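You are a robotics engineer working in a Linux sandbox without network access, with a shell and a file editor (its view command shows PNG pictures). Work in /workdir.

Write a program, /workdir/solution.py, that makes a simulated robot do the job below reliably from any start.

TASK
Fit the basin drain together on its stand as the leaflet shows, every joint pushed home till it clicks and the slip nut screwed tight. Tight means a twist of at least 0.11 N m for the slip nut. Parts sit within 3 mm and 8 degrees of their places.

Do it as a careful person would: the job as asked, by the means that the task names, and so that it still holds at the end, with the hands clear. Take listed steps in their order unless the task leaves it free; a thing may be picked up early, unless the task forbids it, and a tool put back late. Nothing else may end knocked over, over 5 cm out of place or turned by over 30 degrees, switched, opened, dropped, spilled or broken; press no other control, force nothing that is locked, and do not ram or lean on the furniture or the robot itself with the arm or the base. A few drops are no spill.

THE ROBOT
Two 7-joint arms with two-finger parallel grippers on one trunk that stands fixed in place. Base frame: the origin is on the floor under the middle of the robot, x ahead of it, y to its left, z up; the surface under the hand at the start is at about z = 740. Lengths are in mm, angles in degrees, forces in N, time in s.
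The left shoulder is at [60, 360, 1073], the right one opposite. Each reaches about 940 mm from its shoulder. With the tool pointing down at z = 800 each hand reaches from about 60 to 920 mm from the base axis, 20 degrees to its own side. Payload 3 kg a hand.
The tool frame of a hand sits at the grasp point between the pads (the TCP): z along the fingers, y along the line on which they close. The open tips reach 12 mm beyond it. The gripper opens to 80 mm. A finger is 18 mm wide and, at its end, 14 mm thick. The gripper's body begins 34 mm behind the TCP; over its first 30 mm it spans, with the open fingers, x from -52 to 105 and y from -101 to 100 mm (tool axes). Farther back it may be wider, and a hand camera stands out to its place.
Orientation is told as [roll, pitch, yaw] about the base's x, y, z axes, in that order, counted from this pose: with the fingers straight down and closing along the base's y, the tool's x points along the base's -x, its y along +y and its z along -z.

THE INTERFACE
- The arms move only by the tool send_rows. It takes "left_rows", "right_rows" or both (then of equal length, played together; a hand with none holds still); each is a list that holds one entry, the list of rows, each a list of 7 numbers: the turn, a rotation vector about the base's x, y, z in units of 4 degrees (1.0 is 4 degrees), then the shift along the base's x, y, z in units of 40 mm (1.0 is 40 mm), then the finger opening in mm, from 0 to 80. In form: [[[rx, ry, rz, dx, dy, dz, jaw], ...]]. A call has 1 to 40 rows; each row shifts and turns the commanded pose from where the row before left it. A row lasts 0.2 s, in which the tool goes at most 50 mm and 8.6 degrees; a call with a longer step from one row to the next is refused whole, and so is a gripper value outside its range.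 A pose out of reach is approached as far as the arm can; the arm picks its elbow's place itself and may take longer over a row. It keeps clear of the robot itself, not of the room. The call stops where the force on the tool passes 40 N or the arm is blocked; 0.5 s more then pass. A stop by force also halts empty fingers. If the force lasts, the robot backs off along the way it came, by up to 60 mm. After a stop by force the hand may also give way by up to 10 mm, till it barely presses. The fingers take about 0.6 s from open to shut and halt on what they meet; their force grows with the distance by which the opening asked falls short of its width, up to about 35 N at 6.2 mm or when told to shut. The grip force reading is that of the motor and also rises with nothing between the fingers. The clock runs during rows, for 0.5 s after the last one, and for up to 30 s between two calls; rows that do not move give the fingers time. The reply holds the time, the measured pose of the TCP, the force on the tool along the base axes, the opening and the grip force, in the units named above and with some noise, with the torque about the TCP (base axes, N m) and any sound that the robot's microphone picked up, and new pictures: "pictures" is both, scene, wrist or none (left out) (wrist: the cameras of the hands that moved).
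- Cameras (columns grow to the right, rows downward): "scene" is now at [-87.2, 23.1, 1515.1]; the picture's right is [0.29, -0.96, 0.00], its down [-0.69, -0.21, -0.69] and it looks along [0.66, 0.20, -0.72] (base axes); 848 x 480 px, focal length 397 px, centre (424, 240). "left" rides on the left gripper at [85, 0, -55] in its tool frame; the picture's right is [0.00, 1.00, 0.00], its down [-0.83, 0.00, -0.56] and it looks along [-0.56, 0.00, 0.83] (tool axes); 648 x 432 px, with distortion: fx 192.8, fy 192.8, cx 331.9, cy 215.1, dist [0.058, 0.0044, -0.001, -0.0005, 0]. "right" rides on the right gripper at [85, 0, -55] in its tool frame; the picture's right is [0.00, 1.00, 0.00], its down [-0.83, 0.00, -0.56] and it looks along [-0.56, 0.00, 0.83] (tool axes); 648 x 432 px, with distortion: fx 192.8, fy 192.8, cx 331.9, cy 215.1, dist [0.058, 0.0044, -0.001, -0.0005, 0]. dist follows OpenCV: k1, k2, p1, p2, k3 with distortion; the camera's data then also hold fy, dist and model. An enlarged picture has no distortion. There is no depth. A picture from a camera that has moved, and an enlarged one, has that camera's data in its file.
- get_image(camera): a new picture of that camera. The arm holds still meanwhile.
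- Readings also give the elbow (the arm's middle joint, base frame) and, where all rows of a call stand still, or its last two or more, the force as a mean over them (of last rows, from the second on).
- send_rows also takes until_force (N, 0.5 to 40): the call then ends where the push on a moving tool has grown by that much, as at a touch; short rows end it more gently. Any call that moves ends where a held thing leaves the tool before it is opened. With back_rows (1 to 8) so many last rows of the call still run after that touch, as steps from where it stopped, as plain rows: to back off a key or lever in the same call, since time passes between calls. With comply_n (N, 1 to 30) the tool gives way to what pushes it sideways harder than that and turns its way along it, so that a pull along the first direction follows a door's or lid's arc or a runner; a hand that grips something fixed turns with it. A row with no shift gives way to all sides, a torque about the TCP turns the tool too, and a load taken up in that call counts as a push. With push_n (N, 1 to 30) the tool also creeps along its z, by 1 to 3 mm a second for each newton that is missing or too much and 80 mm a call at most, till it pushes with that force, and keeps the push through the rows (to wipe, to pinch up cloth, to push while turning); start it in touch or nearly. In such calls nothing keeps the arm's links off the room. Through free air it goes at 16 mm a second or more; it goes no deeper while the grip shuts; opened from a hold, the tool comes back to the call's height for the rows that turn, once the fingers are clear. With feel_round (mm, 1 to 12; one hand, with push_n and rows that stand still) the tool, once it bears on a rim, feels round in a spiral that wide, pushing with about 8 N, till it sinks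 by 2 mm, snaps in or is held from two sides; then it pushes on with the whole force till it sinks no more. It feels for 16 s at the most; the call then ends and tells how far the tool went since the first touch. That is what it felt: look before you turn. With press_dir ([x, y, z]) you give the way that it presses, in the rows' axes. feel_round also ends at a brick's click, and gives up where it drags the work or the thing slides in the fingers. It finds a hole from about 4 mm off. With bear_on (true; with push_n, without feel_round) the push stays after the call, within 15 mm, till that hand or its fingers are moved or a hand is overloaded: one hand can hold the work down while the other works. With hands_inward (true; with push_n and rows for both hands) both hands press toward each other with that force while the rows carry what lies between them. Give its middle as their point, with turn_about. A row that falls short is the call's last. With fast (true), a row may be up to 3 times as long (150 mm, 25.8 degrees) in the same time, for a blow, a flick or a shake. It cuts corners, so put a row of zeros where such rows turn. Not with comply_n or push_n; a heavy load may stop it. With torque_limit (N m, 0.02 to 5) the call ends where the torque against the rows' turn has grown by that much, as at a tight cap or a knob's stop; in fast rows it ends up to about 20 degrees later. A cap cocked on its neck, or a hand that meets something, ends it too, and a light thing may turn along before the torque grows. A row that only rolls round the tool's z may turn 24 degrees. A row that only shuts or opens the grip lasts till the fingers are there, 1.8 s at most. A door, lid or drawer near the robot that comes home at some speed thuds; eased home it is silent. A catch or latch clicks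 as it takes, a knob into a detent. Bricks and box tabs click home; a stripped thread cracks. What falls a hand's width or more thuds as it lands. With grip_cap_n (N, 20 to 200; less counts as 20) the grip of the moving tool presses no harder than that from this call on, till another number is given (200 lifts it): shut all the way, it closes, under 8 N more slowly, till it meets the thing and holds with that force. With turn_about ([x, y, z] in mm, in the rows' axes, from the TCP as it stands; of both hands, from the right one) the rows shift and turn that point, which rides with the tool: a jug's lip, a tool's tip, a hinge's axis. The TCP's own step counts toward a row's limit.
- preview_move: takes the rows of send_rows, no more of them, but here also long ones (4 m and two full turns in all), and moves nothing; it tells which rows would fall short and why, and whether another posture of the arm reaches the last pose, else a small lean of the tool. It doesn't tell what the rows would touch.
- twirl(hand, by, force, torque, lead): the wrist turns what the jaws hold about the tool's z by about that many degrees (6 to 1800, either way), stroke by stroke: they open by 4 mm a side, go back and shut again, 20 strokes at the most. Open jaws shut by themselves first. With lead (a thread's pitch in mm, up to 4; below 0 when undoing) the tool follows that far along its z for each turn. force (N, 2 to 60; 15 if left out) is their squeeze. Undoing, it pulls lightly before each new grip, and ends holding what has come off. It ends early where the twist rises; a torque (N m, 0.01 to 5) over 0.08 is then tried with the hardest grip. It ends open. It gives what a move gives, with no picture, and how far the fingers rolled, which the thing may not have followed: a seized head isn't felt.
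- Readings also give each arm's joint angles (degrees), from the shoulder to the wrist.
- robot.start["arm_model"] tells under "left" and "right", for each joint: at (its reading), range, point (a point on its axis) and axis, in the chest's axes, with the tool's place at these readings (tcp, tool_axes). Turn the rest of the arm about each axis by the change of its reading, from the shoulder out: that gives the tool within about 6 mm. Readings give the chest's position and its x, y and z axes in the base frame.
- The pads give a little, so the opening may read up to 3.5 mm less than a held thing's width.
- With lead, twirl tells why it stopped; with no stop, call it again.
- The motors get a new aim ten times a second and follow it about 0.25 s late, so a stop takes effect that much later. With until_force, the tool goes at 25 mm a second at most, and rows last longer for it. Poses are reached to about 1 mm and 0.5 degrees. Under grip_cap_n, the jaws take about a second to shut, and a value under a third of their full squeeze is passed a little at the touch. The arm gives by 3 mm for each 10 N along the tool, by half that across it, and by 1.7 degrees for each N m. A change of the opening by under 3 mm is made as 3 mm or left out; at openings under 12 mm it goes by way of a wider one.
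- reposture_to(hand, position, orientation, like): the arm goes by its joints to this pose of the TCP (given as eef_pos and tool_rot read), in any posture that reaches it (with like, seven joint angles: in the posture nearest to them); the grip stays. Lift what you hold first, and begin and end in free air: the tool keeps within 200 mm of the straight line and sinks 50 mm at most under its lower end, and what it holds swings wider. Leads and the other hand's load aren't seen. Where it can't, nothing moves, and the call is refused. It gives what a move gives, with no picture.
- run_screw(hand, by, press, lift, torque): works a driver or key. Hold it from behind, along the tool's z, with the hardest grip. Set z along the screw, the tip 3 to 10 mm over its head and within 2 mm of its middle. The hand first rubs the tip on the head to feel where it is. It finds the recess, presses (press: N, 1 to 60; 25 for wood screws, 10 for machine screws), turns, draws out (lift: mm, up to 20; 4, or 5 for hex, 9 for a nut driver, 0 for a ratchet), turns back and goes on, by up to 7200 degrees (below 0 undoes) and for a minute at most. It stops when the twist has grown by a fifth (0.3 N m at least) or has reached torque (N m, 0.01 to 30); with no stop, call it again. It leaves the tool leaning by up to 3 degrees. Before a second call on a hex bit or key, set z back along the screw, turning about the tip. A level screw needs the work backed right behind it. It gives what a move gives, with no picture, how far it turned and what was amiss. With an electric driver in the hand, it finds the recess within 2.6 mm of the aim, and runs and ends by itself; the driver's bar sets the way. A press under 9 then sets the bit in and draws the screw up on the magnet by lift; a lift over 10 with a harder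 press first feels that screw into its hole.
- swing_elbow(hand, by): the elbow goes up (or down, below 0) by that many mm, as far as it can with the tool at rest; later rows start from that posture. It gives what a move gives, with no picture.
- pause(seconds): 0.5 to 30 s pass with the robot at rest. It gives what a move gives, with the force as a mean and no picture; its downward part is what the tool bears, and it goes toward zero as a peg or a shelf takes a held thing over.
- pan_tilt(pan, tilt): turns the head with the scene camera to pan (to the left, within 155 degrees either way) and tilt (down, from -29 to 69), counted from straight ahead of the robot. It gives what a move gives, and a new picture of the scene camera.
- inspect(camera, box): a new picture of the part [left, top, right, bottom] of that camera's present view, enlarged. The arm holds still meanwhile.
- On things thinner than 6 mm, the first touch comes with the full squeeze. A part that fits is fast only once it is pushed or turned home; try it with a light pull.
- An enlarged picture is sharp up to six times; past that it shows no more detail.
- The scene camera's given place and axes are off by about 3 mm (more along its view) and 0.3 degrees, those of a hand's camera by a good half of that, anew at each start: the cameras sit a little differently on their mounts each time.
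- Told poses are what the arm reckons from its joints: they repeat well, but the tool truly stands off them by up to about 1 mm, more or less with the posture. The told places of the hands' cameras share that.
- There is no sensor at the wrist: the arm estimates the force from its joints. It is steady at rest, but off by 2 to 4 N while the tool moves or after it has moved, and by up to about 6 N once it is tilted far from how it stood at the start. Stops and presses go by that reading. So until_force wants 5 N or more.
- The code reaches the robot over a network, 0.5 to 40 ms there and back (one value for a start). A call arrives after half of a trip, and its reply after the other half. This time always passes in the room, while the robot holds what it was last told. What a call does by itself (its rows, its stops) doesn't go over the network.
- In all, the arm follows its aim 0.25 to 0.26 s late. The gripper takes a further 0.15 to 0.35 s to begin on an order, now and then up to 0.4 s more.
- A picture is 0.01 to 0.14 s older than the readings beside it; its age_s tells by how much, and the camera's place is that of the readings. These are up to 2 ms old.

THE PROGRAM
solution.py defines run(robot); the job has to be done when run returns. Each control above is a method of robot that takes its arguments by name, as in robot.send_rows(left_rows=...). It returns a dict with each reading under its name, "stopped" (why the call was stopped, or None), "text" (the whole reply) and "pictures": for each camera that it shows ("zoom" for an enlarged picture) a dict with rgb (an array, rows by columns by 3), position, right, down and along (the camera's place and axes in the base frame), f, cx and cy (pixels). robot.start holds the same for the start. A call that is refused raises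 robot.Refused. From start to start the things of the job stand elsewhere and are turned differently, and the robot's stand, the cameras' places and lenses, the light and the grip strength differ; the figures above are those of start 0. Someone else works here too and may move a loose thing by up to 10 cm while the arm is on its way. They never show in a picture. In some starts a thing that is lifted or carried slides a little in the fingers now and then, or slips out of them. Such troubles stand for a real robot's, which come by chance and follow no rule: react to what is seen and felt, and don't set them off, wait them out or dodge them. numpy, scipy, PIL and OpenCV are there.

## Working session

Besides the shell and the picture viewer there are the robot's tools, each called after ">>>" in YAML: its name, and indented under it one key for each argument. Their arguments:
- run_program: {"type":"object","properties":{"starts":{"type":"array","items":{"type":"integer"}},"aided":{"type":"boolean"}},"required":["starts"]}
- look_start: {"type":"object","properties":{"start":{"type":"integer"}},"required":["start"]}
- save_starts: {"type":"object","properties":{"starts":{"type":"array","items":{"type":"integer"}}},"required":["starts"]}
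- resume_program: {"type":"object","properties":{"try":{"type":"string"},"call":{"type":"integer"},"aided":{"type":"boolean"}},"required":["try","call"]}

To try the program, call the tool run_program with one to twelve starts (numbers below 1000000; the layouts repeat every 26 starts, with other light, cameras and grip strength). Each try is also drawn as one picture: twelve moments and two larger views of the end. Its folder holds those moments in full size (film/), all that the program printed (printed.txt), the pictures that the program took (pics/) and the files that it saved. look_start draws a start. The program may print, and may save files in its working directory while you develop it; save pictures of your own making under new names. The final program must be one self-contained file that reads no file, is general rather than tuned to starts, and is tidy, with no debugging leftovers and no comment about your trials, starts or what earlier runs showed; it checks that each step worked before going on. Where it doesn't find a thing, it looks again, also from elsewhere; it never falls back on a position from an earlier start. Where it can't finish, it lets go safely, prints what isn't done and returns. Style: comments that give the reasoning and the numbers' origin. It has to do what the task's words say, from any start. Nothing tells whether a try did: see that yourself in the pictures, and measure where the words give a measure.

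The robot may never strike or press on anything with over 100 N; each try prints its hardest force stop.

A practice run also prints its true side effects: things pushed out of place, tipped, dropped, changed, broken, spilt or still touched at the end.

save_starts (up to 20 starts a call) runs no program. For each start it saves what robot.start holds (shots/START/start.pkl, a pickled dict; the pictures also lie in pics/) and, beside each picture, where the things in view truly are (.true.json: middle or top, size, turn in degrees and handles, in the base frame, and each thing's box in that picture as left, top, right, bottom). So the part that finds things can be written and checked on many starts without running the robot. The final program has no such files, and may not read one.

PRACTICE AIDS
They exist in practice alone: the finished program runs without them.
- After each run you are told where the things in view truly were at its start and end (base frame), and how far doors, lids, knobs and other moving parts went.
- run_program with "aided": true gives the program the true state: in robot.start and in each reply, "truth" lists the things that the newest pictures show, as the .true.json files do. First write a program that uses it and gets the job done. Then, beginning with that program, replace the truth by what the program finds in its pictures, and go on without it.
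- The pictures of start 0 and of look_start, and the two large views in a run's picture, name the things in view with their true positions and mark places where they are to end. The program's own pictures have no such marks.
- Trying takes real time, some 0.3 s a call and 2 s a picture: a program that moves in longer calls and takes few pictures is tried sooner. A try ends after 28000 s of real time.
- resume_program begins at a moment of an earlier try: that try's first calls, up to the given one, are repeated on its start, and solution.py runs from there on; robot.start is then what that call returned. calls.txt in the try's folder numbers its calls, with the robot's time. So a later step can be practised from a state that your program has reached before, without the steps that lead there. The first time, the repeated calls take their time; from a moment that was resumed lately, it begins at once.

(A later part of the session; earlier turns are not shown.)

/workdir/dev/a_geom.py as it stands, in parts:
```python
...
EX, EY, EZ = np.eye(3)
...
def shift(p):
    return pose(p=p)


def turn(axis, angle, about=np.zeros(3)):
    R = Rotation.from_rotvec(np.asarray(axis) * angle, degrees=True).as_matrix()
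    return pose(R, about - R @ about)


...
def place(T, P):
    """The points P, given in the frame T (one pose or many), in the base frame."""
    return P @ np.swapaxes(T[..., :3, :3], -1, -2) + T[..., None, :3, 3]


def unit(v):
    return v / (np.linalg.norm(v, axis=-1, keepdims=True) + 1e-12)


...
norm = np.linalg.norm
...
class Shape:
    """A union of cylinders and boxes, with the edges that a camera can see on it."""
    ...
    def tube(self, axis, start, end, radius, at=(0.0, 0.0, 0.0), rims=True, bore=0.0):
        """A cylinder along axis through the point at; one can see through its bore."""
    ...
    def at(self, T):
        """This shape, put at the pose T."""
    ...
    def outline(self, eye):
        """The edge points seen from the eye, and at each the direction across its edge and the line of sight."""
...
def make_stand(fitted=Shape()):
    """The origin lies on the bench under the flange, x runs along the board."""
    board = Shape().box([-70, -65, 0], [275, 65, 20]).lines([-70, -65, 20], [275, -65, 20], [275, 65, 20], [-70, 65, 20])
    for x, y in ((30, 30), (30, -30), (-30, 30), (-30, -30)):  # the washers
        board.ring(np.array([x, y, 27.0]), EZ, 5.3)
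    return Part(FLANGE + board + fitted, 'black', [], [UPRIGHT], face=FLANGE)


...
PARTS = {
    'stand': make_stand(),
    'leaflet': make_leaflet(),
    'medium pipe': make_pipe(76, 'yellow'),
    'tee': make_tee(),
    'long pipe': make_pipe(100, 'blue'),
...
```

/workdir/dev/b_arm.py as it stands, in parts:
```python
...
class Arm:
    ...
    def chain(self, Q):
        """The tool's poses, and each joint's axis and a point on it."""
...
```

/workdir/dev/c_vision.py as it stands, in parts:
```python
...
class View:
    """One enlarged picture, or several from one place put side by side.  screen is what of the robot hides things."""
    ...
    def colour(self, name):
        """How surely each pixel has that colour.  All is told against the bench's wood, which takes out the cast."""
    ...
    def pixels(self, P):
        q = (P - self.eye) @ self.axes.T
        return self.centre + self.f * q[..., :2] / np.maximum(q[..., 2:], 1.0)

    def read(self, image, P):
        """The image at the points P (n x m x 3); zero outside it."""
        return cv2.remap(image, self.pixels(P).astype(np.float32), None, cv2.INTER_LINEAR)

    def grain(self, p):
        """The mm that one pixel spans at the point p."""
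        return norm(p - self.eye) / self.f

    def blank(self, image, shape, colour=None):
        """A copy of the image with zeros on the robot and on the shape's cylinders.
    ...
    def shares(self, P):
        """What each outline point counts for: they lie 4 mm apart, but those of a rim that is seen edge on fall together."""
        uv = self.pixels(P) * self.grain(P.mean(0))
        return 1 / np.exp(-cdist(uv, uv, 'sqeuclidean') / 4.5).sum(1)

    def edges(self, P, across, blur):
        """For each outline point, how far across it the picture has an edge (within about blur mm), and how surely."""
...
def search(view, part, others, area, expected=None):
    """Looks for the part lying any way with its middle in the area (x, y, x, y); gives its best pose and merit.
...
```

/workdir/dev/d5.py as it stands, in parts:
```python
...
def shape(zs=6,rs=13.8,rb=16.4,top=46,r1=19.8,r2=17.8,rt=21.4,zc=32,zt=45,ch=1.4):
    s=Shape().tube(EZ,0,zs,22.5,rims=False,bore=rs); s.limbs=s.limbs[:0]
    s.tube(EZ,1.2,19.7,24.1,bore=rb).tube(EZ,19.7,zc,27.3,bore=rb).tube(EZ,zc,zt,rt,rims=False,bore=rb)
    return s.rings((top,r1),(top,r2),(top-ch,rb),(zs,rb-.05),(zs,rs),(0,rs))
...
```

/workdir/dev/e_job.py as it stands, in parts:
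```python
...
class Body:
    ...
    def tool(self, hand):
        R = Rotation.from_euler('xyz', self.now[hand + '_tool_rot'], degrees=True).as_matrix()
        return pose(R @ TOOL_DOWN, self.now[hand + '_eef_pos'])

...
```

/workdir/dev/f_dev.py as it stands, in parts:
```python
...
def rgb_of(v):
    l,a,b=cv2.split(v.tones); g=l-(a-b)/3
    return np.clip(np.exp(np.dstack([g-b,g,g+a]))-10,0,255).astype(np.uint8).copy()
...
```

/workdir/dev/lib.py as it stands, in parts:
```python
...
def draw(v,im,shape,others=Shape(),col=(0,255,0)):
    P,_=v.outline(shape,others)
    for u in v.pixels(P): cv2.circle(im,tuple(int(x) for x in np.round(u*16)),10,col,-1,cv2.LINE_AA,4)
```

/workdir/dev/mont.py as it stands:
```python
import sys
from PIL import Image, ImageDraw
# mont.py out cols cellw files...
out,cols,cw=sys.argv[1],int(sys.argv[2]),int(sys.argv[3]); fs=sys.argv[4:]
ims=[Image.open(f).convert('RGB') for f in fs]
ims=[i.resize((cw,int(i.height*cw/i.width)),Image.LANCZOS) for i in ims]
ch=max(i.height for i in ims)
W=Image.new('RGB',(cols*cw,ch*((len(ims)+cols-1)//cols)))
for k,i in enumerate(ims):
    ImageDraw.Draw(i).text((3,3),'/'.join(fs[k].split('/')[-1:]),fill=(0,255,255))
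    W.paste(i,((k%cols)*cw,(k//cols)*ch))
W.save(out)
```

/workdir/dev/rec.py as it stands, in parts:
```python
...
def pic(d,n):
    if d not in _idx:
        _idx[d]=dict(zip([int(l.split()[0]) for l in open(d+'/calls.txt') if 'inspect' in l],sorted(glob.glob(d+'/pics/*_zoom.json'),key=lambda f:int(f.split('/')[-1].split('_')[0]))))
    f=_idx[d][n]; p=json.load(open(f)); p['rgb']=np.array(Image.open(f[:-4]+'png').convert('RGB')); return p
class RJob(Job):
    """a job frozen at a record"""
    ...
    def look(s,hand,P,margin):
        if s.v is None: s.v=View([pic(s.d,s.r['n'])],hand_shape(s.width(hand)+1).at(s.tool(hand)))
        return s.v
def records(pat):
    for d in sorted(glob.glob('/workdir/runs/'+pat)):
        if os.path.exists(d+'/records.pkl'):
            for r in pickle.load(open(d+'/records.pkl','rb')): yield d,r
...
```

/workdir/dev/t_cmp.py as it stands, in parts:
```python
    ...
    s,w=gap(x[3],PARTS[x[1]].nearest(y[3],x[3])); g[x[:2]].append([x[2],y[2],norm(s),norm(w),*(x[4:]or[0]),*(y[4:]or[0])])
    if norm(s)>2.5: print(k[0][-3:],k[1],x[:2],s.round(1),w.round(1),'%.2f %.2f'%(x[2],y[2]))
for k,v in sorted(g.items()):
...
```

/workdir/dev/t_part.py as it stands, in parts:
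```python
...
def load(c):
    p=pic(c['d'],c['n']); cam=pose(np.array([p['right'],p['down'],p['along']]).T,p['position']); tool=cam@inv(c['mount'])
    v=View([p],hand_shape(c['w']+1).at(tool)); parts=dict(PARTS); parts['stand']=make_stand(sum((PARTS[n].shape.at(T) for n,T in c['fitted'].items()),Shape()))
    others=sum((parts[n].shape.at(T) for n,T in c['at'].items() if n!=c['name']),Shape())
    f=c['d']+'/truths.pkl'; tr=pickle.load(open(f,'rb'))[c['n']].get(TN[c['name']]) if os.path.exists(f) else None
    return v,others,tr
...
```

```bash
cd /workdir; cd dev; grep -n "=====\|TROUBLE\|search tail\|search leaf\|^plan tail\|^drag\|^survey" ../runs/040_start159/log.txt | tr -s ' ' | cut -c1-190
```

```text
1:===== medium pipe call 0 cpu 0
14:search leaflet v007 m0.84 [959.5 170. 794.2] err 1.4s
16:search tailpiece v007 m0.41 [913.5 180.9 756. ] err[ 40.5 5.9 -39. ] 2.6s
20:search tailpiece v010 m0.41 [876.2 175.8 795. ] err[ 3.2 0.8 -0. ] 1.3s
23:search tailpiece v013 m0.41 [949.4 15.8 756. ] err[ 76.4 -159.2 -39. ] 1.4s
26:search tailpiece v016 m0.35 [931.8 330.5 756. ] err[ 58.8 155.5 -39. ] 1.4s
28:survey bias [-0.2 3.1 0. ] wall 733
54:===== tee call 39 cpu 25
57:search tailpiece v043 m0.41 [910.3 179. 756. ] err[ 37.3 4. -39. ] 2.7s
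59:search tailpiece v045 m0.41 [875.9 176. 795. ] err[ 2.9 1. -0. ] 1.6s
62:search tailpiece v048 m0.33 [948.5 14.8 756. ] err[ 75.5 -160.2 -39. ] 1.5s
65:search tailpiece v051 m0.35 [623. 421.8 776. ] err[-250. 246.8 -19. ] 1.3s
67:survey lon 0.81 sho 0.81 cap 0.86 tra 0.83 sta 0.62 tee 0.83 ada 0.83 sli 0.86 tai 0.41 bias [-3.2 -1.9 0. ] wall 728
98:TROUBLE 80 the part slipped out of the fingers
102:search tailpiece v084 m0.41 [944.8 13.5 756. ] err[ 71.8 -161.5 -39. ] 2.7s
104:search tailpiece v086 m0.40 [876. 175.8 795. ] err[ 3. 0.8 -0. ] 1.3s
107:search tailpiece v089 m0.34 [949.2 15.3 756. ] err[ 76.2 -159.7 -39. ] 1.4s
110:search tailpiece v092 m0.33 [917.1 329. 756. ] err[ 44.1 154. -39. ] 1.4s
112:survey lon 0.81 sho 0.81 cap 0.75 tra 0.83 sta 0.63 ada 0.83 sli 0.86 tai 0.41 bias [-2.4 -1.6 0. ] wall 728
147:===== long pipe call 122 cpu 55
150:search tailpiece v126 m0.41 [913. 179.1 756. ] err[ 40. 4.1 -39. ] 2.7s
152:search tailpiece v128 m0.35 [604.8 224. 776. ] err[-268.2 49. -19. ] 1.4s
155:search tailpiece v131 m0.34 [948.9 15. 756. ] err[ 75.9 -160. -39. ] 1.5s
158:search tailpiece v134 m0.36 [930.4 331.1 756. ] err[ 57.4 156.1 -39. ] 1.4s
160:survey lon 0.81 sho 0.81 cap 0.86 tra 0.83 sta 0.65 ada 0.84 sli 0.85 tai 0.41 bias [-0.5 -1.7 0. ] wall 728
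205:===== trap call 174 cpu 67
208:search tailpiece v178 m0.36 [947. 14.7 756. ] err[ 74. -160.3 -39. ] 2.9s
210:search tailpiece v180 m0.31 [946.6 94.7 756. ] err[ 73.6 -80.3 -39. ] 1.4s
213:search tailpiece v183 m0.34 [949.2 15.1 756. ] err[ 76.2 -159.9 -39. ] 1.4s
216:search tailpiece v186 m0.35 [931.2 330.7 756. ] err[ 58.2 155.7 -39. ] 1.4s
218:survey sho 0.81 cap 0.87 tra 0.83 sta 0.64 ada 0.84 sli 0.81 tai 0.26 bias [0. 0.1 0. ] wall 730
264:===== adapter call 227 cpu 82
267:search tailpiece v231 m0.37 [946.9 15.5 756. ] err[ 73.9 -159.5 -39. ] 3.2s
269:search tailpiece v233 m0.31 [945.7 94.7 756. ] err[ 72.7 -80.3 -39. ] 1.6s
272:search tailpiece v236 m0.33 [951.1 16.2 756. ] err[ 78.1 -158.8 -39. ] 1.6s
275:search tailpiece v239 m0.36 [917.3 329.5 756. ] err[ 44.3 154.5 -39. ] 1.9s
277:survey sho 0.81 cap 0.85 sta 0.62 ada 0.84 sli 0.81 tai 0.01 bias [-0.3 0.7 0. ] wall 731
307:===== tailpiece call 265 cpu 97
310:search tailpiece v269 m0.36 [946.6 13.9 756. ] err[ 73.6 -161.1 -39. ] 3.6s
312:search tailpiece v271 m0.31 [838.7 311.9 756. ] err[-34.3 136.9 -39. ] 1.8s
315:search tailpiece v274 m0.34 [949.6 15.1 756. ] err[ 76.6 -159.9 -39. ] 1.7s
318:search tailpiece v277 m0.36 [917.1 329. 756. ] err[ 44.1 154. -39. ] 1.7s
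320:survey sho 0.81 cap 0.86 sta 0.63 sli 0.80 tai 0.02 bias [-1.1 -0.7 0. ] wall 729
321:plan tailpiece None 0.1s
322:plan tailpiece None 0.1s
323:plan tailpiece None 0.1s
324:plan tailpiece None 0.1s
325:plan tailpiece None 0.1s
326:plan tailpiece None 0.1s
327:drag None 3.2s
328:drag None 3.4s
329:drag None 3.2s
330:drag None 3.3s
331:drag None 3.6s
332:drag None 3.7s
333:TROUBLE 278 no way to take the tailpiece
334:search tailpiece v280 m0.36 [946.3 14. 756. ] err[ 73.3 -161. -39. ] 2.9s
336:search tailpiece v282 m0.34 [836.8 311.2 756. ] err[-36.2 136.2 -39. ] 1.4s
339:search tailpiece v285 m0.34 [949.3 14.8 756. ] err[ 76.3 -160.2 -39. ] 1.5s
342:search tailpiece v288 m0.35 [930.2 331.2 756. ] err[ 57.2 156.2 -39. ] 1.6s
344:survey sho 0.81 cap 0.84 sta 0.63 sli 0.80 tai 0.02 bias [-1.1 -0.7 0. ] wall 729
345:plan tailpiece None 0.1s
346:plan tailpiece None 0.1s
347:plan tailpiece None 0.1s
348:plan tailpiece None 0.1s
349:plan tailpiece None 0.1s
350:plan tailpiece None 0.1s
351:drag None 2.9s
352:drag None 3.0s
353:drag None 2.8s
354:drag None 2.9s
355:drag None 3.2s
356:drag None 3.3s
357:TROUBLE 289 no way to take the tailpiece
358:search tailpiece v291 m0.35 [946.3 14. 756. ] err[ 73.3 -161. -39. ] 2.7s
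360:search tailpiece v293 m0.32 [836.9 311.3 756. ] err[-36.1 136.3 -39. ] 1.2s
363:search tailpiece v296 m0.33 [950.1 16.1 756. ] err[ 77.1 -158.9 -39. ] 1.9s
366:search tailpiece v299 m0.35 [929.9 331.3 756. ] err[ 56.9 156.3 -39. ] 1.9s
368:survey sho 0.81 cap 0.85 sta 0.63 sli 0.80 tai 0.01 bias [-1.1 -0.7 0. ] wall 729
369:plan tailpiece None 0.1s
370:plan tailpiece None 0.1s
371:plan tailpiece None 0.1s
372:plan tailpiece None 0.1s
373:plan tailpiece None 0.1s
374:plan tailpiece None 0.1s
375:drag None 4.1s
376:drag None 4.3s
377:drag None 3.9s
378:drag None 4.0s
379:drag None 4.4s
380:drag None 4.6s
381:TROUBLE 300 no way to take the tailpiece
382:search tailpiece v302 m0.36 [946.4 13.9 756. ] err[ 73.4 -161.1 -39. ] 2.8s
384:search tailpiece v304 m0.33 [837. 312.4 756. ] err[-36. 137.4 -39. ] 1.7s
387:search tailpiece v307 m0.33 [950.3 15.6 756. ] err[ 77.3 -159.4 -39. ] 1.7s
390:search tailpiece v310 m0.34 [930.1 331.4 756. ] err[ 57.1 156.4 -39. ] 1.9s
392:survey sho 0.81 cap 0.85 sta 0.63 sli 0.80 tai 0.01 bias [-1.1 -0.7 0. ] wall 729
393:plan tailpiece None 0.1s
394:plan tailpiece None 0.1s
395:plan tailpiece None 0.1s
396:plan tailpiece None 0.1s
397:plan tailpiece None 0.1s
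398:plan tailpiece None 0.1s
399:drag None 3.9s
400:drag None 4.2s
401:drag None 3.9s
402:drag None 4.1s
403:drag None 4.4s
404:drag None 4.5s
405:TROUBLE 311 no way to take the tailpiece
406:search tailpiece v313 m0.37 [946.4 13.9 756. ] err[ 73.4 -161.1 -39. ] 2.7s
408:search tailpiece v315 m0.42 [836.9 312.1 756. ] err[-36.1 137.1 -39. ] 1.4s
411:search tailpiece v318 m0.34 [949.4 15.3 756. ] err[ 76.4 -159.7 -39. ] 1.3s
414:search tailpiece v321 m0.35 [917.6 329.3 756. ] err[ 44.6 154.3 -39. ] 1.4s
416:survey sho 0.81 cap 0.84 sta 0.63 sli 0.80 tai 0.02 bias [-1.1 -0.7 0. ] wall 729
417:plan tailpiece None 0.1s
418:plan tailpiece None 0.1s
419:plan tailpiece None 0.1s
420:plan tailpiece None 0.1s
421:plan tailpiece ('left', 'hold', array([ 0. , 2.9, -24.2]), 'z', array([-0.1, 0.2, -1. ]), 'q', array([ 8., 72., -3., 36., -10., 80., -57.]), array([ 609.1, -190. , 756. ])) 1.4s
435:search tailpiece v335 m0.43 [912.4 180.3 756. ] err[ 39.4 5.3 -39. ] 2.8s
438:search tailpiece v337 m0.41 [876.5 175.5 795. ] err[ 3.5 0.5 -0. ] 1.5s
441:search tailpiece v340 m0.34 [929. 331.4 756. ] err[ 56. 156.4 -39. ] 1.5s
444:search tailpiece v343 m0.34 [947.9 15. 756. ] err[ 74.9 -160. -39. ] 1.3s
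446:survey sho 0.82 cap 0.85 sta 0.63 sli 0.09 tai 0.01 bias [-1.1 -0.7 0. ] wall 729
447:plan tailpiece None 0.1s
448:plan tailpiece None 0.1s
449:plan tailpiece None 0.1s
450:plan tailpiece None 0.1s
451:plan tailpiece ('left', 'hold', array([ 0. , 2.9, -40.8]), 'z', array([ 0.3, 0. , -1. ]), 'q', array([ 15., 59., -1., 64., -7., 43., -150.]), None) 0.1s
463:search tailpiece v356 m0.42 [874.7 173. 794.9] err[ 1.7 -2. -0.1] 2.7s
465:search tailpiece v358 m0.49 [700.4 345. 756. ] err[-172.6 170. -39. ] 1.4s
468:search tailpiece v361 m0.34 [948.9 15.2 756. ] err[ 75.9 -159.8 -39. ] 1.3s
471:search tailpiece v364 m0.35 [930.1 331.1 756. ] err[ 57.1 156.1 -39. ] 1.4s
473:survey sho 0.82 cap 0.75 sta 0.64 sli 0.76 tai 0.42 bias [-1.1 -0.7 0. ] wall 729
474:plan tailpiece None 0.1s
475:plan tailpiece None 0.1s
476:plan tailpiece None 0.1s
477:plan tailpiece None 0.1s
478:drag ('left', array([53.6, 45. , 0. ]), array([ 3., 53., 0., 65., 1., 92., -162.])) 7.4s
482:search tailpiece v369 m0.24 [683. 372. 776.] err[-190. 197. -19.] 0.4s
483:TROUBLE 369 the tailpiece is not where it was
486:search tailpiece v373 m0.42 [874.7 173.1 794.9] err[ 1.7 -1.9 -0.1] 2.7s
488:search tailpiece v375 m0.49 [699.8 343.1 756. ] err[-173.2 168.1 -39. ] 1.4s
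491:search tailpiece v378 m0.34 [949.4 15.1 756. ] err[ 76.4 -159.9 -39. ] 1.4s
494:search tailpiece v381 m0.35 [930.5 330.9 756. ] err[ 57.5 155.9 -39. ] 1.5s
496:survey sho 0.82 cap 0.74 sta 0.65 sli 0.77 bias [-1.1 -0.7 0. ] wall 729
497:plan tailpiece None 0.1s
498:plan tailpiece None 0.1s
499:plan tailpiece None 0.1s
500:plan tailpiece None 0.1s
501:drag ('left', array([53.6, 45. , 0. ]), array([-5., 56., 1., 61., 12., 90., 38.])) 7.9s
504:search tailpiece v385 m0.21 [678.1 317.5 776. ] err[-194.9 142.5 -19. ] 0.5s
505:TROUBLE 385 the tailpiece is not where it was
508:search tailpiece v389 m0.42 [874.7 173.1 794.9] err[ 1.7 -1.9 -0.1] 2.8s
510:search tailpiece v391 m0.48 [700. 344. 756.] err[-173. 169. -39.] 1.4s
513:search tailpiece v394 m0.34 [949.3 15.3 756. ] err[ 76.3 -159.7 -39. ] 1.4s
516:search tailpiece v397 m0.35 [930.5 330.7 756. ] err[ 57.5 155.7 -39. ] 1.5s
518:survey sho 0.82 cap 0.75 sta 0.65 sli 0.77 bias [-1.1 -0.7 0. ] wall 729
519:plan tailpiece None 0.1s
520:plan tailpiece None 0.1s
521:plan tailpiece None 0.1s
522:plan tailpiece None 0.1s
523:drag ('left', array([ 20.8, 118.2, 0. ]), array([ -11., 59., 13., 60., 17., 94., -185.])) 9.0s
526:search tailpiece v401 m0.22 [712.4 358.6 756. ] err[-160.6 183.6 -39. ] 0.4s
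527:TROUBLE 401 the tailpiece is not where it was
530:search tailpiece v405 m0.42 [912.6 180.3 756. ] err[ 39.6 5.3 -39. ] 3.0s
532:search tailpiece v407 m0.48 [700.2 344.2 756. ] err[-172.8 169.2 -39. ] 1.4s
535:search tailpiece v410 m0.34 [949.2 15.3 756. ] err[ 76.2 -159.7 -39. ] 1.3s
538:search tailpiece v413 m0.37 [930.5 331.2 756. ] err[ 57.5 156.2 -39. ] 1.5s
540:survey sho 0.82 cap 0.74 sta 0.65 sli 0.76 bias [-1.1 -0.7 0. ] wall 729
541:plan tailpiece None 0.1s
542:plan tailpiece None 0.1s
543:plan tailpiece None 0.1s
544:plan tailpiece None 0.1s
545:drag ('left', array([53.6, 45. , 0. ]), array([ 9., 50., -1., 71., -10., 87., -169.])) 9.2s
548:search tailpiece v417 m0.26 [684.5 350.1 776. ] err[-188.5 175.1 -19. ] 0.6s
549:TROUBLE 417 the tailpiece is not where it was
550:===== end call 417 cpu 387
553:search tailpiece v421 m0.43 [912.6 180.3 756. ] err[ 39.6 5.3 -39. ] 2.8s
555:search tailpiece v423 m0.49 [700.2 343.5 756. ] err[-172.8 168.5 -39. ] 1.4s
558:search tailpiece v426 m0.34 [949.3 15.3 756. ] err[ 76.3 -159.7 -39. ] 1.3s
561:search tailpiece v429 m0.35 [930.5 330.8 756. ] err[ 57.5 155.8 -39. ] 1.4s
563:survey sho 0.82 cap 0.74 sta 0.65 sli 0.76 bias [-1.1 -0.7 0. ] wall 729
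```

```bash
cd /workdir/runs/040_start159; ls | head -30 | tr '\n' ' '; ls pics | head -20 | tr '\n' ' '; python3 -c "
from PIL import Image
for n in ('v007','v010','v358','v356'):
    print(n,Image.open(n+'.jpg').size)
"; cd ../../dev; python3 mont.py m.png 2 800 ../runs/040_start159/v007.jpg ../runs/040_start159/v010.jpg ../runs/040_start159/v356.jpg ../runs/040_start159/v358.jpg; cat t_look.py; cat t_false.py; cat rec.py; cat lib.py
```

```text
calls.txt film film.png log.txt pics printed.txt records.pkl solution.py state_0.pkl state_122.pkl state_174.pkl state_227.pkl state_265.pkl state_39.pkl state_417.pkl truths.pkl v007.jpg v008.jpg v010.jpg v013.jpg v016.jpg v021.jpg v026.jpg v029.jpg v030.jpg v032.jpg v043.jpg v045.jpg v048.jpg v051.jpg 000_left.json 000_left.png 000_right.json 000_right.png 000_scene.json 000_scene.png 002_zoom.json 002_zoom.png 004_zoom.json 004_zoom.png 005_scene.json 005_scene.png 006_zoom.json 006_zoom.png 007_zoom.json 007_zoom.png 008_zoom.json 008_zoom.png 011_zoom.json 011_zoom.png v007 (1459, 480)
v010 (648, 436)
v358 (648, 436)
v356 (1459, 480)
# replays see_part / see_joint / see_nut records with the old or the new vision
from rec import *
import sys,collections
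G=Workplace.see_part.__globals__; out=collections.defaultdict(list); last=[]
_settle=G['settle']
def settle(*a,**k):
    r=_settle(*a,**k); last.append(r); return r
G['settle']=settle
_search=G['search']
def search(*a,**k):
    r=_search(*a,**k); last.append(r); return r
G['search']=search
res={}
for d,r in records('031*'):
    k=r['kind']; j=RJob(d,r); last.clear(); tool=j.tool(r['hand']); tr=r['truth']
    try:
        if k=='see_part':
            n=min((n for n in j.at if n in JOINTS),key=lambda n:norm(place(j.at[n],PARTS[n].middle[None])[0]-place(tool,np.array([[0,0,85.]]))[0]))
            j.see_part(r['hand'],n); res[d,r['n']]=('part',n,last[-1][1],j.at[n])
        elif k=='see_stand' and j.load and j.load.hand==r['hand']:
            n=j.load.name
            if n=='tee': continue
            T=j.see_joint(r['hand'],n); res[d,r['n']]=('joint',n,last[-1][1],T,max(last[0][1],last[1][1]))
        elif k=='see_stand' and 'slip nut' in j.fitted and not j.load:
            dn=j.see_nut(r['hand']); res[d,r['n']]=('nut','slip nut',max(x[1] for x in last[2:]),j.at['stand']@j.fitted['slip nut'],max(last[0][1],last[1][1]))
    except Trouble as e: res[d,r['n']]=(k,str(e),last[-1][1],np.eye(4))
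pickle.dump(res,open('look_%s.pkl'%sys.argv[1],'wb'))
from lib import *
from cases import pic
for s in sys.argv[1:]:
    if s.isdigit(): z=pickle.load(open(f'../runs/010_start{s}/survey.pkl','rb'))['zooms']
    else: z=[pic('../runs/'+s,n) for n in [int(l.split()[0]) for l in open('../runs/'+s+'/calls.txt') if 'inspect' in l][:2]]
    v=View(z); known={}; out=[]
    N=['medium pipe','long pipe','short pipe','cap','trap','stand','tee','adapter','leaflet','slip nut']
    for n in N:
        others=sum((PARTS[k].shape.at(T) for k,T in known.items()),Shape())
        known[n]=search(v,PARTS[n],others,(480,-320,1150 if n=='leaflet' else 1000,830))[0]
    others=sum((PARTS[k].shape.at(T) for k,T in known.items()),Shape())
    for i in range(2):
        T,m=search(v,PARTS['tailpiece'],others,(480,-320,1000,830)); T=np.eye(4) if T is None else T; e=settle(v,PARTS['tailpiece'].shape,T,ON_BENCH,others,2)[1]
        out.append('m%.2f e%.2f %s'%(m,e,T[:3,3].round())); others=others+Shape().tube(EZ,-60,65,30).at(T)
    print(s,' | '.join(out))
from lib import *
import json
from PIL import Image
exec(open('/workdir/dev/e_job.py').read())
_idx={}
def pic(d,n):
    if d not in _idx:
        _idx[d]=dict(zip([int(l.split()[0]) for l in open(d+'/calls.txt') if 'inspect' in l],sorted(glob.glob(d+'/pics/*_zoom.json'),key=lambda f:int(f.split('/')[-1].split('_')[0]))))
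    f=_idx[d][n]; p=json.load(open(f)); p['rgb']=np.array(Image.open(f[:-4]+'png').convert('RGB')); return p
class RJob(Job):
    """a job frozen at a record"""
    def __init__(s,d,r):
        s.d,s.r=d,r; s.now=r['now']; s.at=dict(r['at']); s.rough=set(r['rough']); s.mounts=r['mounts']; s.parts=dict(PARTS); s.fitted=dict(r['fitted']); s.bias=np.zeros(3); s.wall=730; s.lost=set(); s.offsets=r.get("offsets",{}); s.slack=0
        s.parts['stand']=make_stand(s.assembly()); s.load=r['load'] and Load(*r['load']); s.v=None
    def look(s,hand,P,margin):
        if s.v is None: s.v=View([pic(s.d,s.r['n'])],hand_shape(s.width(hand)+1).at(s.tool(hand)))
        return s.v
def records(pat):
    for d in sorted(glob.glob('/workdir/runs/'+pat)):
        if os.path.exists(d+'/records.pkl'):
            for r in pickle.load(open(d+'/records.pkl','rb')): yield d,r
def holds(pat):
    """see_hold records, each with the hold as picked"""
    first=None
    for d,r in records(pat):
        if r['load'] is None: first=None
        elif r['kind']=='see_hold':
            if first is None or first[0]!=(d,r['load'][1]): first=((d,r['load'][1]),r['load'][2],r['n'])
            yield d,r,first[1],first[2]==r['n']
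import pickle,time,glob,sys,os
exec(''.join(open('/workdir/dev/'+f).read() for f in ['a_geom.py','b_arm.py',os.environ.get('VIS','c_vision.py'),'d_plan.py'] if os.path.exists('/workdir/dev/'+f)))
np.set_printoptions(precision=2,suppress=True,linewidth=200)
TN={'stand':'drain stand','medium pipe':'medium drain pipe','tee':'sanitary tee','long pipe':'long drain pipe','trap':'drain trap','adapter':'trap adapter','tailpiece':'chrome tailpiece','slip nut':'slip nut','short pipe':'short drain pipe','cap':'test cap','leaflet':'leaflet'}
def centre(n,T): return place(T,(np.array([102.5,0,23.5]) if n=='stand' else PARTS[n].middle)[None])[0]
def rgb_of(v):
    l,a,b=cv2.split(v.tones); g=l-(a-b)/3
    return np.clip(np.exp(np.dstack([g-b,g,g+a]))-10,0,255).astype(np.uint8).copy()
def draw(v,im,shape,others=Shape(),col=(0,255,0)):
    P,_=v.outline(shape,others)
    for u in v.pixels(P): cv2.circle(im,tuple(int(x) for x in np.round(u*16)),10,col,-1,cv2.LINE_AA,4)
```

View /workdir/dev/m.png

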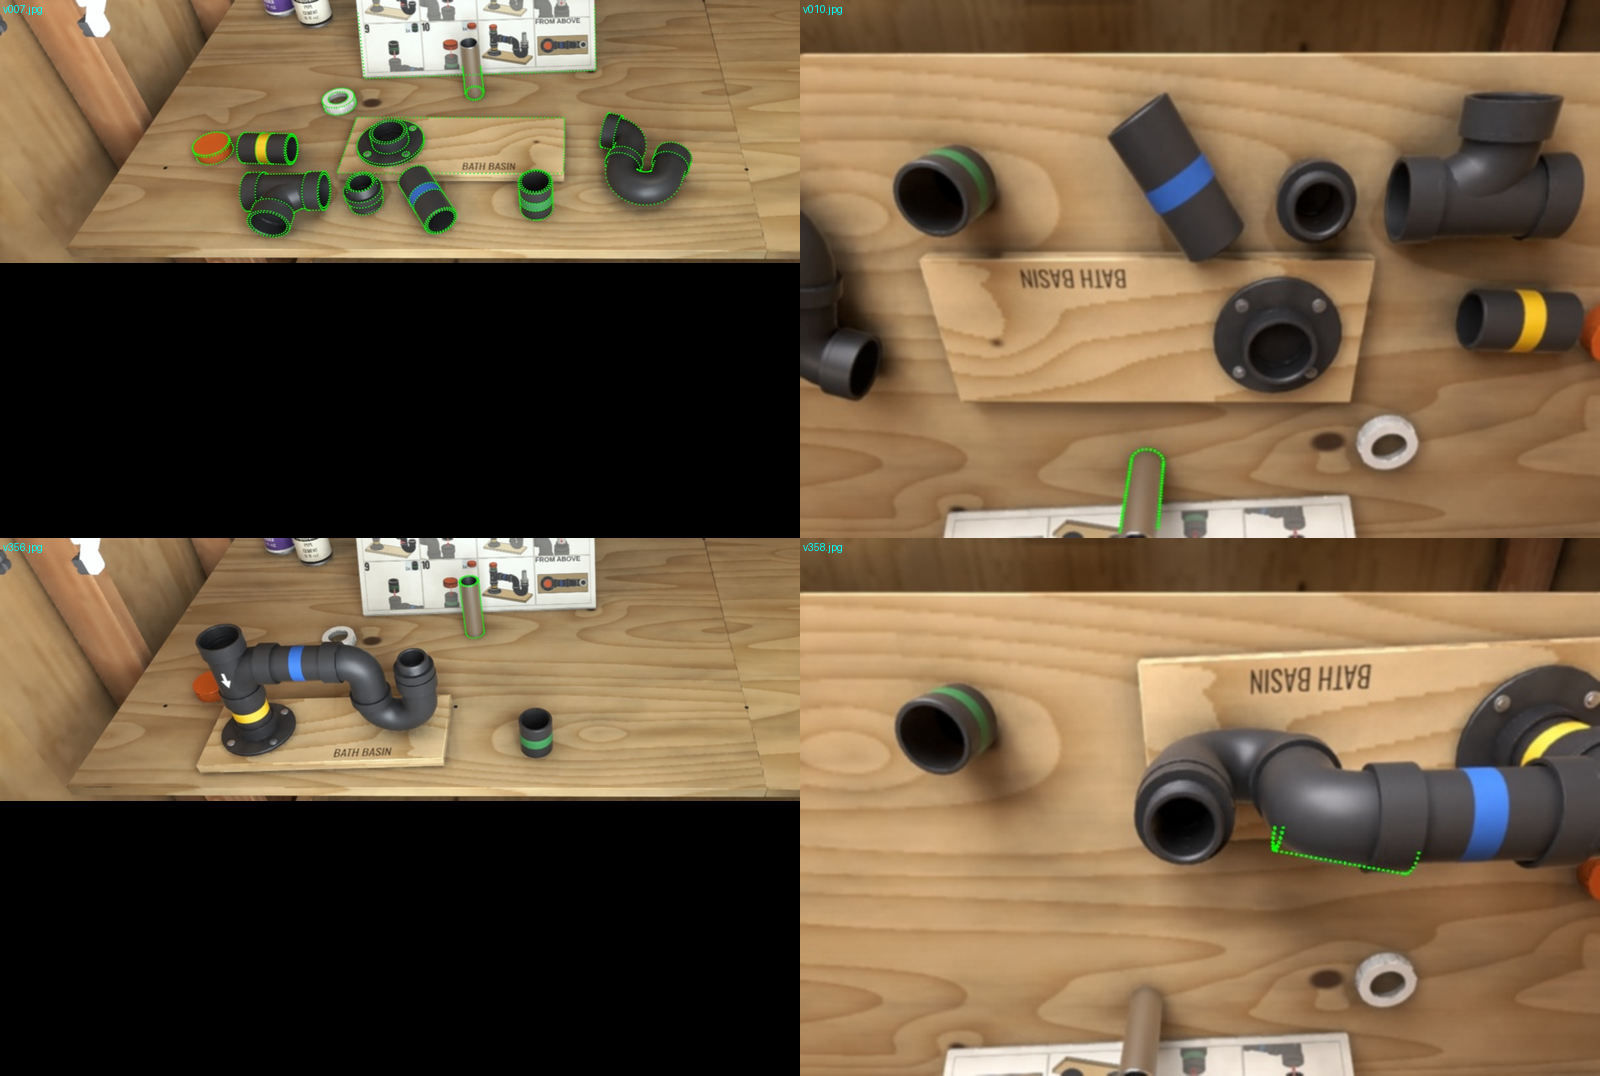

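```bash
cd /workdir; ls -d runs/03[1-8]* runs/040* | tr '\n' ' '; echo; head -12 runs/040_start159/calls.txt | cut -c1-150; for d in runs/035* runs/038*; do echo $(basename $d) $(grep -m1 "search tailpiece" $d/log.txt | tr -s ' ' | cut -d' ' -f4-) '|' $(grep -o "tai [0-9.-]*" $d/log.txt | cut -d' ' -f2 | tr '\n' ' ') '| n' $(grep -c "search tailpiece" $d/log.txt); done; du -sh runs; df -h /workdir | tail -1; python3 -c "
import pickle
t=pickle.load(open('runs/040_start159/truths.pkl','rb')); print(t[7]['chrome tailpiece'])
st,m,n=pickle.load(open('runs/040_start159/state_39.pkl','rb')); print(st.keys())"
```

```text
runs/031_start105 runs/031_start116 runs/031_start117 runs/031_start119 runs/031_start120 runs/031_start121 runs/031_start122 runs/031_start124 runs/031_start125 runs/031_start127 runs/031_start128 runs/031_start129 runs/032_start120 runs/032_start130 runs/032_start131 runs/032_start132 runs/032_start133 runs/032_start134 runs/032_start135 runs/032_start136 runs/033_start133 runs/034_start133 runs/035_start137 runs/035_start138 runs/035_start139 runs/035_start140 runs/035_start141 runs/035_start142 runs/035_start143 runs/035_start144 runs/036_start141 runs/037_start117 runs/037_start121 runs/037_start128 runs/037_start130 runs/037_start132 runs/037_start140 runs/037_start142 runs/037_start144 runs/038_start145 runs/038_start146 runs/038_start147 runs/038_start148 runs/038_start149 runs/038_start150 runs/038_start151 runs/038_start152 runs/038_start153 runs/038_start154 runs/040_start159 
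1 1.4 s reposture_to
2 1.4 s inspect
3 4.1 s reposture_to
4 4.1 s inspect
5 5.5 s pan_tilt
6 5.5 s inspect
7 5.5 s inspect
8 22.1 s inspect
9 24.6 s reposture_to
10 24.6 s inspect
11 28.3 s reposture_to
12 30.8 s reposture_to
035_start137 m0.68 [608.3 635.3 794.9] err[-1.7 4.3 -0.1] 3.4s | 0.66 0.67 0.66 0.66 0.67 | n 2
035_start138 m0.63 [737.5 407.8 795. ] err[-3.5 8.8 0. ] 3.5s | 0.66 0.71 0.71 0.72 0.72 | n 2
035_start139 m0.75 [679.1 409.1 795. ] err[12.1 0.1 0. ] 3.7s | 0.76 0.76 0.76 0.77 0.76 | n 2
035_start140 m0.51 [759. 460.9 795. ] err[-10. -3.1 -0. ] 3.7s | 0.52 0.53 0.52 0.52 0.53 0.53 | n 2
035_start141 m0.65 [758.1 439. 794.9] err[-6.9 -2. -0.1] 3.4s | 0.68 0.65 0.64 0.64 0.62 | n 2
035_start142 m0.55 [715.6 543.7 794.9] err[-10.4 -1.3 -0.1] 3.7s | 0.53 0.49 0.49 0.51 0.49 | n 5
035_start143 m0.71 [606.9 529.6 795. ] err[ 6.9 7.6 -0. ] 3.3s | 0.71 0.71 0.71 0.71 0.70 0.71 | n 2
035_start144 m0.43 [961.5 345.1 756. ] err[ 265.5 -162.9 -39. ] 3.6s | 0.47 0.47 0.48 0.47 0.47 0.47 0.29 0.48 0.48 0.47 0.47 | n 13
038_start145 m0.63 [769.7 436.6 795. ] err[ 6.7 -2.4 -0. ] 2.5s | 0.63 0.62 0.61 0.62 0.62 0.61 | n 3
038_start146 m0.73 [881.3 617.4 795. ] err[-6.7 1.4 -0. ] 2.5s | 0.73 0.71 0.69 0.70 0.69 | n 2
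038_start147 m0.52 [838.5 472.8 794.9] err[ -4.5 -12.2 -0.1] 2.5s | 0.53 0.55 0.57 0.56 0.56 0.56 | n 3
038_start148 m0.61 [796.7 530.8 794.9] err[-17.3 -6.2 -0.1] 2.6s | 0.62 0.61 0.61 0.60 0.60 | n 3
038_start149 m0.65 [593.1 571.9 795. ] err[ 0.1 12.9 -0. ] 2.4s | 0.65 0.65 0.64 0.63 0.64 | n 2
038_start150 m0.56 [863.6 418. 795. ] err[-5.4 -3. -0. ] 2.5s | 0.57 0.56 0.57 0.55 0.55 | n 3
038_start151 m0.56 [597.5 407.9 795. ] err[ 7.5 0.9 -0. ] 2.4s | 0.55 0.55 0.56 0.56 0.52 | n 3
038_start152 m0.69 [743.1 567. 794.9] err[-9.9 4. -0.1] 2.3s | 0.69 0.66 0.65 0.66 0.65 0.65 | n 2
038_start153 m0.61 [671.5 535.3 795. ] err[ 5.5 1.3 -0. ] 2.6s | 0.63 0.54 0.54 0.54 0.49 | n 5
038_start154 m0.55 [568.5 444.6 795. ] err[-4.5 -4.4 -0. ] 2.4s | 0.55 0.55 0.55 0.55 0.54 0.54 0.54 | n 3
4.0G	runs
/dev/vda        252G  5.5G   76G   7% /
{'name': 'chrome tailpiece', 'centre': [873.0, 175.0, 795.0], 'size': [32.0, 32.0, 110.0], 'yaw': -13.0, 'tilt': 0, 'foot_top_z': [740.0, 850.0]}
dict_keys(['lenses', 'mounts', 'jaws', 'offsets', 'load', 'heard', 'at', 'fitted', 'lost', 'rough', 'bias', 'slack', 'wall', 'front', 'retreats', 'cleared', 'drawn'])
```

```bash
cd /workdir/dev; cat > ds.py <<'E'
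# views with the tailpiece's truth: head views at the start of each step, and the hands' lookouts
from rec import *
TP=PARTS['tailpiece']
def truth_pose(t):
    c=np.array(t['centre'],float)
    return shift(c) if c[2]>785 else shift(c)@turn(EZ,t['yaw'])@turn(EX,90)
def others_of(at,fitted,but='tailpiece'):
    parts=dict(PARTS); parts['stand']=make_stand(sum((PARTS[n].shape.at(T) for n,T in fitted.items()),Shape()))
    return sum((parts[n].shape.at(T) for n,T in at.items() if n!=but),Shape())
def heads(pat,steps=('tee','tailpiece')):
    for d in sorted(glob.glob('/workdir/runs/'+pat)):
        if not os.path.exists(d+'/truths.pkl'): continue
        tr=pickle.load(open(d+'/truths.pkl','rb')); ins=[int(l.split()[0]) for l in open(d+'/calls.txt') if 'inspect' in l]
        for f in sorted(glob.glob(d+'/state_*.pkl'),key=lambda f:int(f.split('_')[-1][:-4])):
            n=int(f.split('_')[-1][:-4]); st,_,name=pickle.load(open(f,'rb'))
            if name not in steps: continue
            ns=[k for k in ins if k>n][:2]; z=[pic(d,k) for k in ns]
            if z[1]['position'][2]<1400 or z[0]['position'][2]<1400: continue
            v=View(z); v.eye+=st['bias']
            yield '%s/%d H'%(d.split('/')[-1],ns[1]),v,others_of(st['at'],st['fitted']),truth_pose(tr[ns[1]]['chrome tailpiece']),(480,-320,1000,830)
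def lookouts(pat,most=6):
    for d in sorted(glob.glob('/workdir/runs/'+pat)):
        if not os.path.exists(d+'/records.pkl'): continue
        rs=[r for r in pickle.load(open(d+'/records.pkl','rb')) if r['kind']=='look_out' and 'tailpiece' not in r['fitted']]
        if len(rs)>most: rs=rs[:most//2]+rs[-(most//2):]
        for r in rs:
            j=RJob(d,r); v=j.look(r['hand'],None,0); tool=j.tool(r['hand']); v.eye+=tool[:3,:3]@r['offsets'].get(r['hand'],np.zeros(3)); y=round(tool[1,3],-1)
            yield '%s/%d L'%(d.split('/')[-1],r['n']),v,others_of(r['at'],r['fitted']),truth_pose(r['truth']['chrome tailpiece']),(480,y-220,1000,y+220)
E
cat > ds1.py <<'E'
from ds import *
import itertools
G=search.__globals__; _confirm=confirm; C=[]
def cf(*a,**k):
    r=_confirm(*a,**k); C.append(r); return r
G['confirm']=cf
out=[]
src={'0':lambda:itertools.chain(heads('031*'),heads('032*'),lookouts('037*'),lookouts('040*',12)),'1':lambda:itertools.chain(heads('035*'),heads('038*'),heads('040*',('tee','long pipe','trap','tailpiece','end')),lookouts('038*'))}[sys.argv[1]]()
for tag,v,oth,Tt,area in src:
    C.clear(); cands=[]
    if area[1]<Tt[1,3]<area[3]:
        x,y=Tt[:2,3]; T,m=search(v,TP,oth,(x-25,y-25,x+26,y+26),expected=Tt)
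        good=[c for c in C if norm(c[0][:3,3]-Tt[:3,3])<20 and abs(c[0][:3,2]@Tt[:3,2])>0.95]
        if good: cands.append((1,*max(good,key=lambda c:c[1])))
    C.clear(); search(v,TP,oth,area); search(v,TP,oth+Shape().tube(EZ,-60,65,30).at(Tt),area)
    for T,m in sorted(C,key=lambda c:-c[1]):
        if m>0.2 and not(norm(T[:3,3]-Tt[:3,3])<25 and abs(T[:3,2]@Tt[:3,2])>0.9) and all(norm(T[:3,3]-c[1][:3,3])>10 for c in cands): cands.append((0,T,m))
    out.append((tag,cands))
pickle.dump(out,open('ds_%s.pkl'%sys.argv[1],'wb'))
E
export OMP_NUM_THREADS=1; (timeout 560 python3 ds1.py 0 & timeout 560 python3 ds1.py 1; wait) 2>&1 | tail; ls -la ds_*
```

```text
-rw-r--r-- 1 agent agent 40653 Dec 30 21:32 ds_0.pkl
-rw-r--r-- 1 agent agent 37428 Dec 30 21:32 ds_1.pkl
```

```bash
cd /workdir/dev; cat > ds2.py <<'E'
from ds import *
import itertools
D=dict(pickle.load(open('ds_0.pkl','rb'))+pickle.load(open('ds_1.pkl','rb')))
rows=[]; crops={0:[],1:[]}
for tag,v,oth,Tt,area in itertools.chain(heads('031*'),heads('032*'),lookouts('037*'),lookouts('040*',12),heads('035*'),heads('038*'),heads('040*',('tee','long pipe','trap','tailpiece','end')),lookouts('038*')):
    im=rgb_of(v)
    for lab,T,m in D[tag][:5]:
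        P,a=v.outline(TP.shape.at(T),oth)
        if len(P)<25: continue
        off,sure=v.edges(P,a,max(0.6,1.1*v.grain(T[:3,3]))); e=np.average(sure,weights=v.shares(P))
        ins=len(P)/len(TP.shape.at(T).outline(v.eye)[0])
        rows.append((tag,lab,abs(T[2,2])>0.9,m,e,ins,2*m-e*min(ins/.6,1)))
        u=v.pixels(T[:3,3]); s=75/v.grain(T[:3,3]); M=np.array([[50/s,0,50-u[0]*50/s],[0,50/s,50-u[1]*50/s]]); c=im.copy()
        if not lab: draw(v,c,TP.shape.at(T),oth)
        c=cv2.warpAffine(c,M,(100,100),flags=cv2.INTER_AREA); cv2.putText(c,'%.2f'%m,(2,10),0,0.35,(255,255,0)); crops[lab].append((m,c))
pickle.dump(rows,open('ds_rows.pkl','wb'))
for kind in 'HL':
  for lab in (1,0):
    for up in (True,False):
        r=np.array([x[3:] for x in rows if x[0][-1]==kind and x[1]==lab and x[2]==up])
        if len(r): print(kind,'true' if lab else 'false','up' if up else 'lying',len(r),'m',np.percentile(r[:,0],[0,5,50,95,100]),'e',np.percentile(r[:,1],[0,5,50,95,100]),'col',np.percentile(r[:,3],[0,5,50,95,100]))
a=[c for m,c in sorted(crops[1],key=lambda x:x[0])[:45]]; b=[c for m,c in sorted(crops[0],key=lambda x:-x[0])[:45]]
cv2.imwrite('m.png',np.vstack([np.hstack((a+b)[i:i+15]) for i in range(0,90,15)]))
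E
python3 ds2.py
```

```text
H true up 80 m [0.26 0.41 0.58 0.71 0.76] e [0.39 0.44 0.51 0.64 0.68] col [0.02 0.3  0.65 0.83 0.92]
H false up 11 m [0.2  0.2  0.22 0.32 0.36] e [0.23 0.25 0.44 0.57 0.57] col [-0.   -0.    0.    0.36  0.49]
H false lying 202 m [0.2  0.21 0.32 0.54 0.6 ] e [0.18 0.26 0.43 0.83 0.98] col [-0.11 -0.1   0.07  0.71  0.81]
L true up 20 m [0.41 0.41 0.54 0.66 0.72] e [0.46 0.48 0.54 0.65 0.7 ] col [0.35 0.35 0.58 0.69 0.82]
L false up 8 m [0.2  0.2  0.22 0.26 0.27] e [0.29 0.32 0.4  0.55 0.62] col [-0.09 -0.06  0.04  0.11  0.12]
L false lying 83 m [0.2  0.22 0.31 0.38 0.49] e [0.21 0.26 0.55 0.84 0.88] col [-0.1  -0.    0.04  0.4   0.58]
```

View /workdir/dev/m.png

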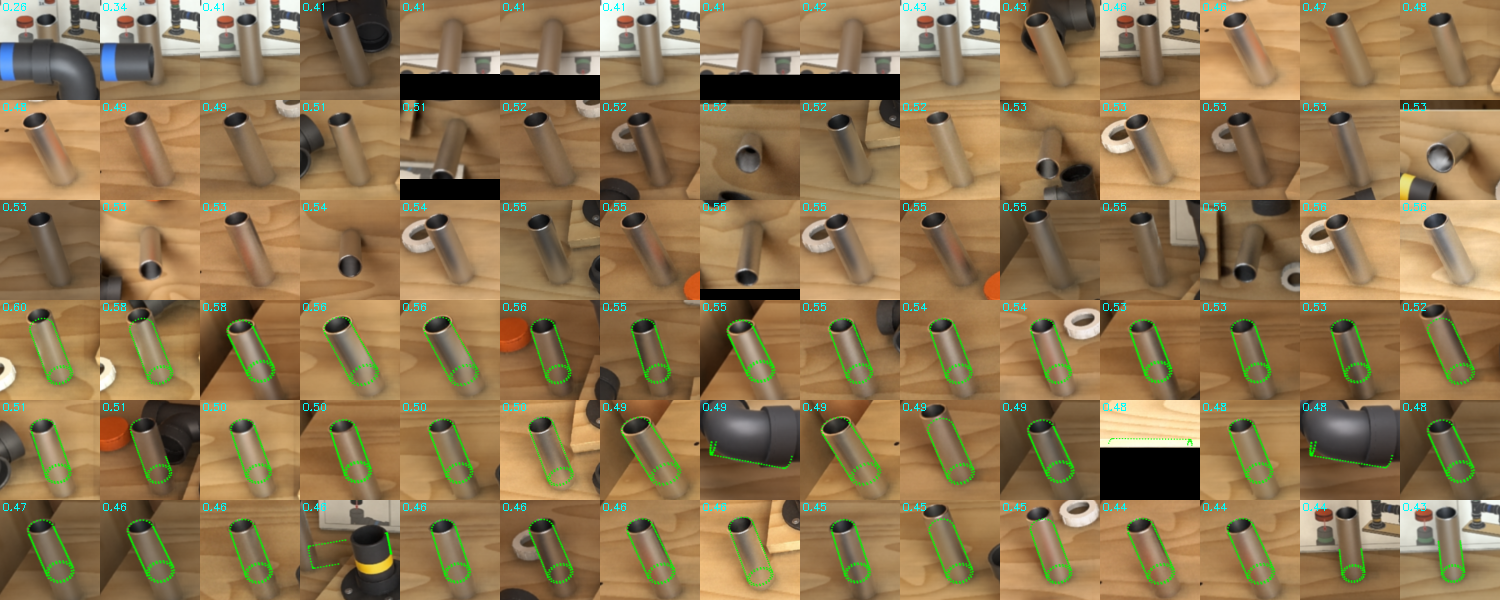

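```bash
cd /workdir/dev; python3 - <<'E'
import pickle,glob
for f in sorted(glob.glob('../runs/0[34]*/truths.pkl')):
    t=pickle.load(open(f,'rb')); ns=[n for n in t if 'chrome tailpiece' in t[n] and t[n]['chrome tailpiece']['centre'][2]<785]
    if ns: print(f,ns[:8],len(ns),t[ns[0]]['chrome tailpiece'])
E
cat > ds3.py <<'E'
from ds import *
import itertools
D=dict(pickle.load(open('ds_0.pkl','rb'))+pickle.load(open('ds_1.pkl','rb')))
def mouth(view,T,others):
    facing=unit(view.eye-T[:3,3])@T[:3,2]
    P=place(T,np.mgrid[-7:8:7,-7:8:7,0:1].reshape(3,-1).T+55*np.sign(facing)*EZ)
    ok=view.read(view.blank(np.ones(view.size[::-1]),others),P[None])[0]
    return abs(facing),ok.mean(),(ok*(2*view.read(view.colour('black'),P[None])[0]-1)).mean()
rows=[]; crops={0:[],1:[]}
for tag,v,oth,Tt,area in itertools.chain(heads('031*'),heads('032*'),lookouts('037*'),lookouts('040*',12),heads('035*'),heads('038*'),heads('040*',('tee','long pipe','trap','tailpiece','end')),lookouts('038*')):
    im=rgb_of(v)
    for lab,T,m in D[tag]:
        f,ok,d=mouth(v,T,oth); m2=m+0.2*d*min(f/0.5,1)
        rows.append((tag,lab,abs(T[2,2])>0.9,m,m2,f,ok,d))
        u=v.pixels(T[:3,3]); s=75/v.grain(T[:3,3]); M=np.array([[50/s,0,50-u[0]*50/s],[0,50/s,50-u[1]*50/s]]); c=im.copy()
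        if not lab: draw(v,c,TP.shape.at(T),oth)
        c=cv2.warpAffine(c,M,(100,100),flags=cv2.INTER_AREA); cv2.putText(c,'%.2f %.2f'%(m,m2),(2,10),0,0.35,(255,255,0)); crops[lab].append((m2,c))
for kind in 'HL':
  for lab in (1,0):
    for up in (True,False):
        r=np.array([x[3:] for x in rows if x[0][-1]==kind and x[1]==lab and x[2]==up])
        if len(r): print(kind,'true' if lab else 'false','up' if up else 'lying',len(r),*[x for i,n in enumerate(['m','m2','f','ok','dark']) if i in(1,4) for x in (n,np.percentile(r[:,i],[0,5,50,95,100]))])
a=[c for m,c in sorted(crops[1],key=lambda x:x[0])[:15]]; b=[c for m,c in sorted(crops[0],key=lambda x:-x[0])[:30]]
cv2.imwrite('m.png',np.vstack([np.hstack((a+b)[i:i+15]) for i in range(0,45,15)]))
E
python3 ds3.py; python3 t_kin.py 3
```

```text
../runs/031_start120/truths.pkl [536, 537, 541, 546, 550, 551, 555, 560] 35 {'name': 'chrome tailpiece', 'centre': [721.0, -42.0, 756.0], 'size': [32.0, 32.0, 110.0], 'yaw': -52.0, 'tilt': 90, 'foot_top_z': [739.0, 773.0]}
H true up 80 m2 [0.41 0.6  0.77 0.91 0.96] dark [0.   0.62 1.   1.   1.  ]
H false up 13 m2 [0.11 0.14 0.41 0.45 0.49] dark [-1.   -0.82  1.    1.    1.  ]
H false lying 212 m2 [0.01 0.2  0.3  0.58 0.73] dark [-1.   -1.    0.    0.47  0.69]
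L true up 20 m2 [0.41 0.41 0.73 0.84 0.86] dark [-0.3  -0.01  0.81  1.    1.  ]
L false up 12 m2 [0.2  0.2  0.22 0.25 0.27] dark [0. 0. 0. 0. 0.]
L false lying 96 m2 [0.02 0.11 0.28 0.43 0.5 ] dark [-1.   -1.    0.    0.99  1.  ]
3 med:l tee:l> tee:l lon:r tra:r ada:r tai:l sli:l str:r60 sho:l cap:l slid0 225 calls 33s 119MB
```

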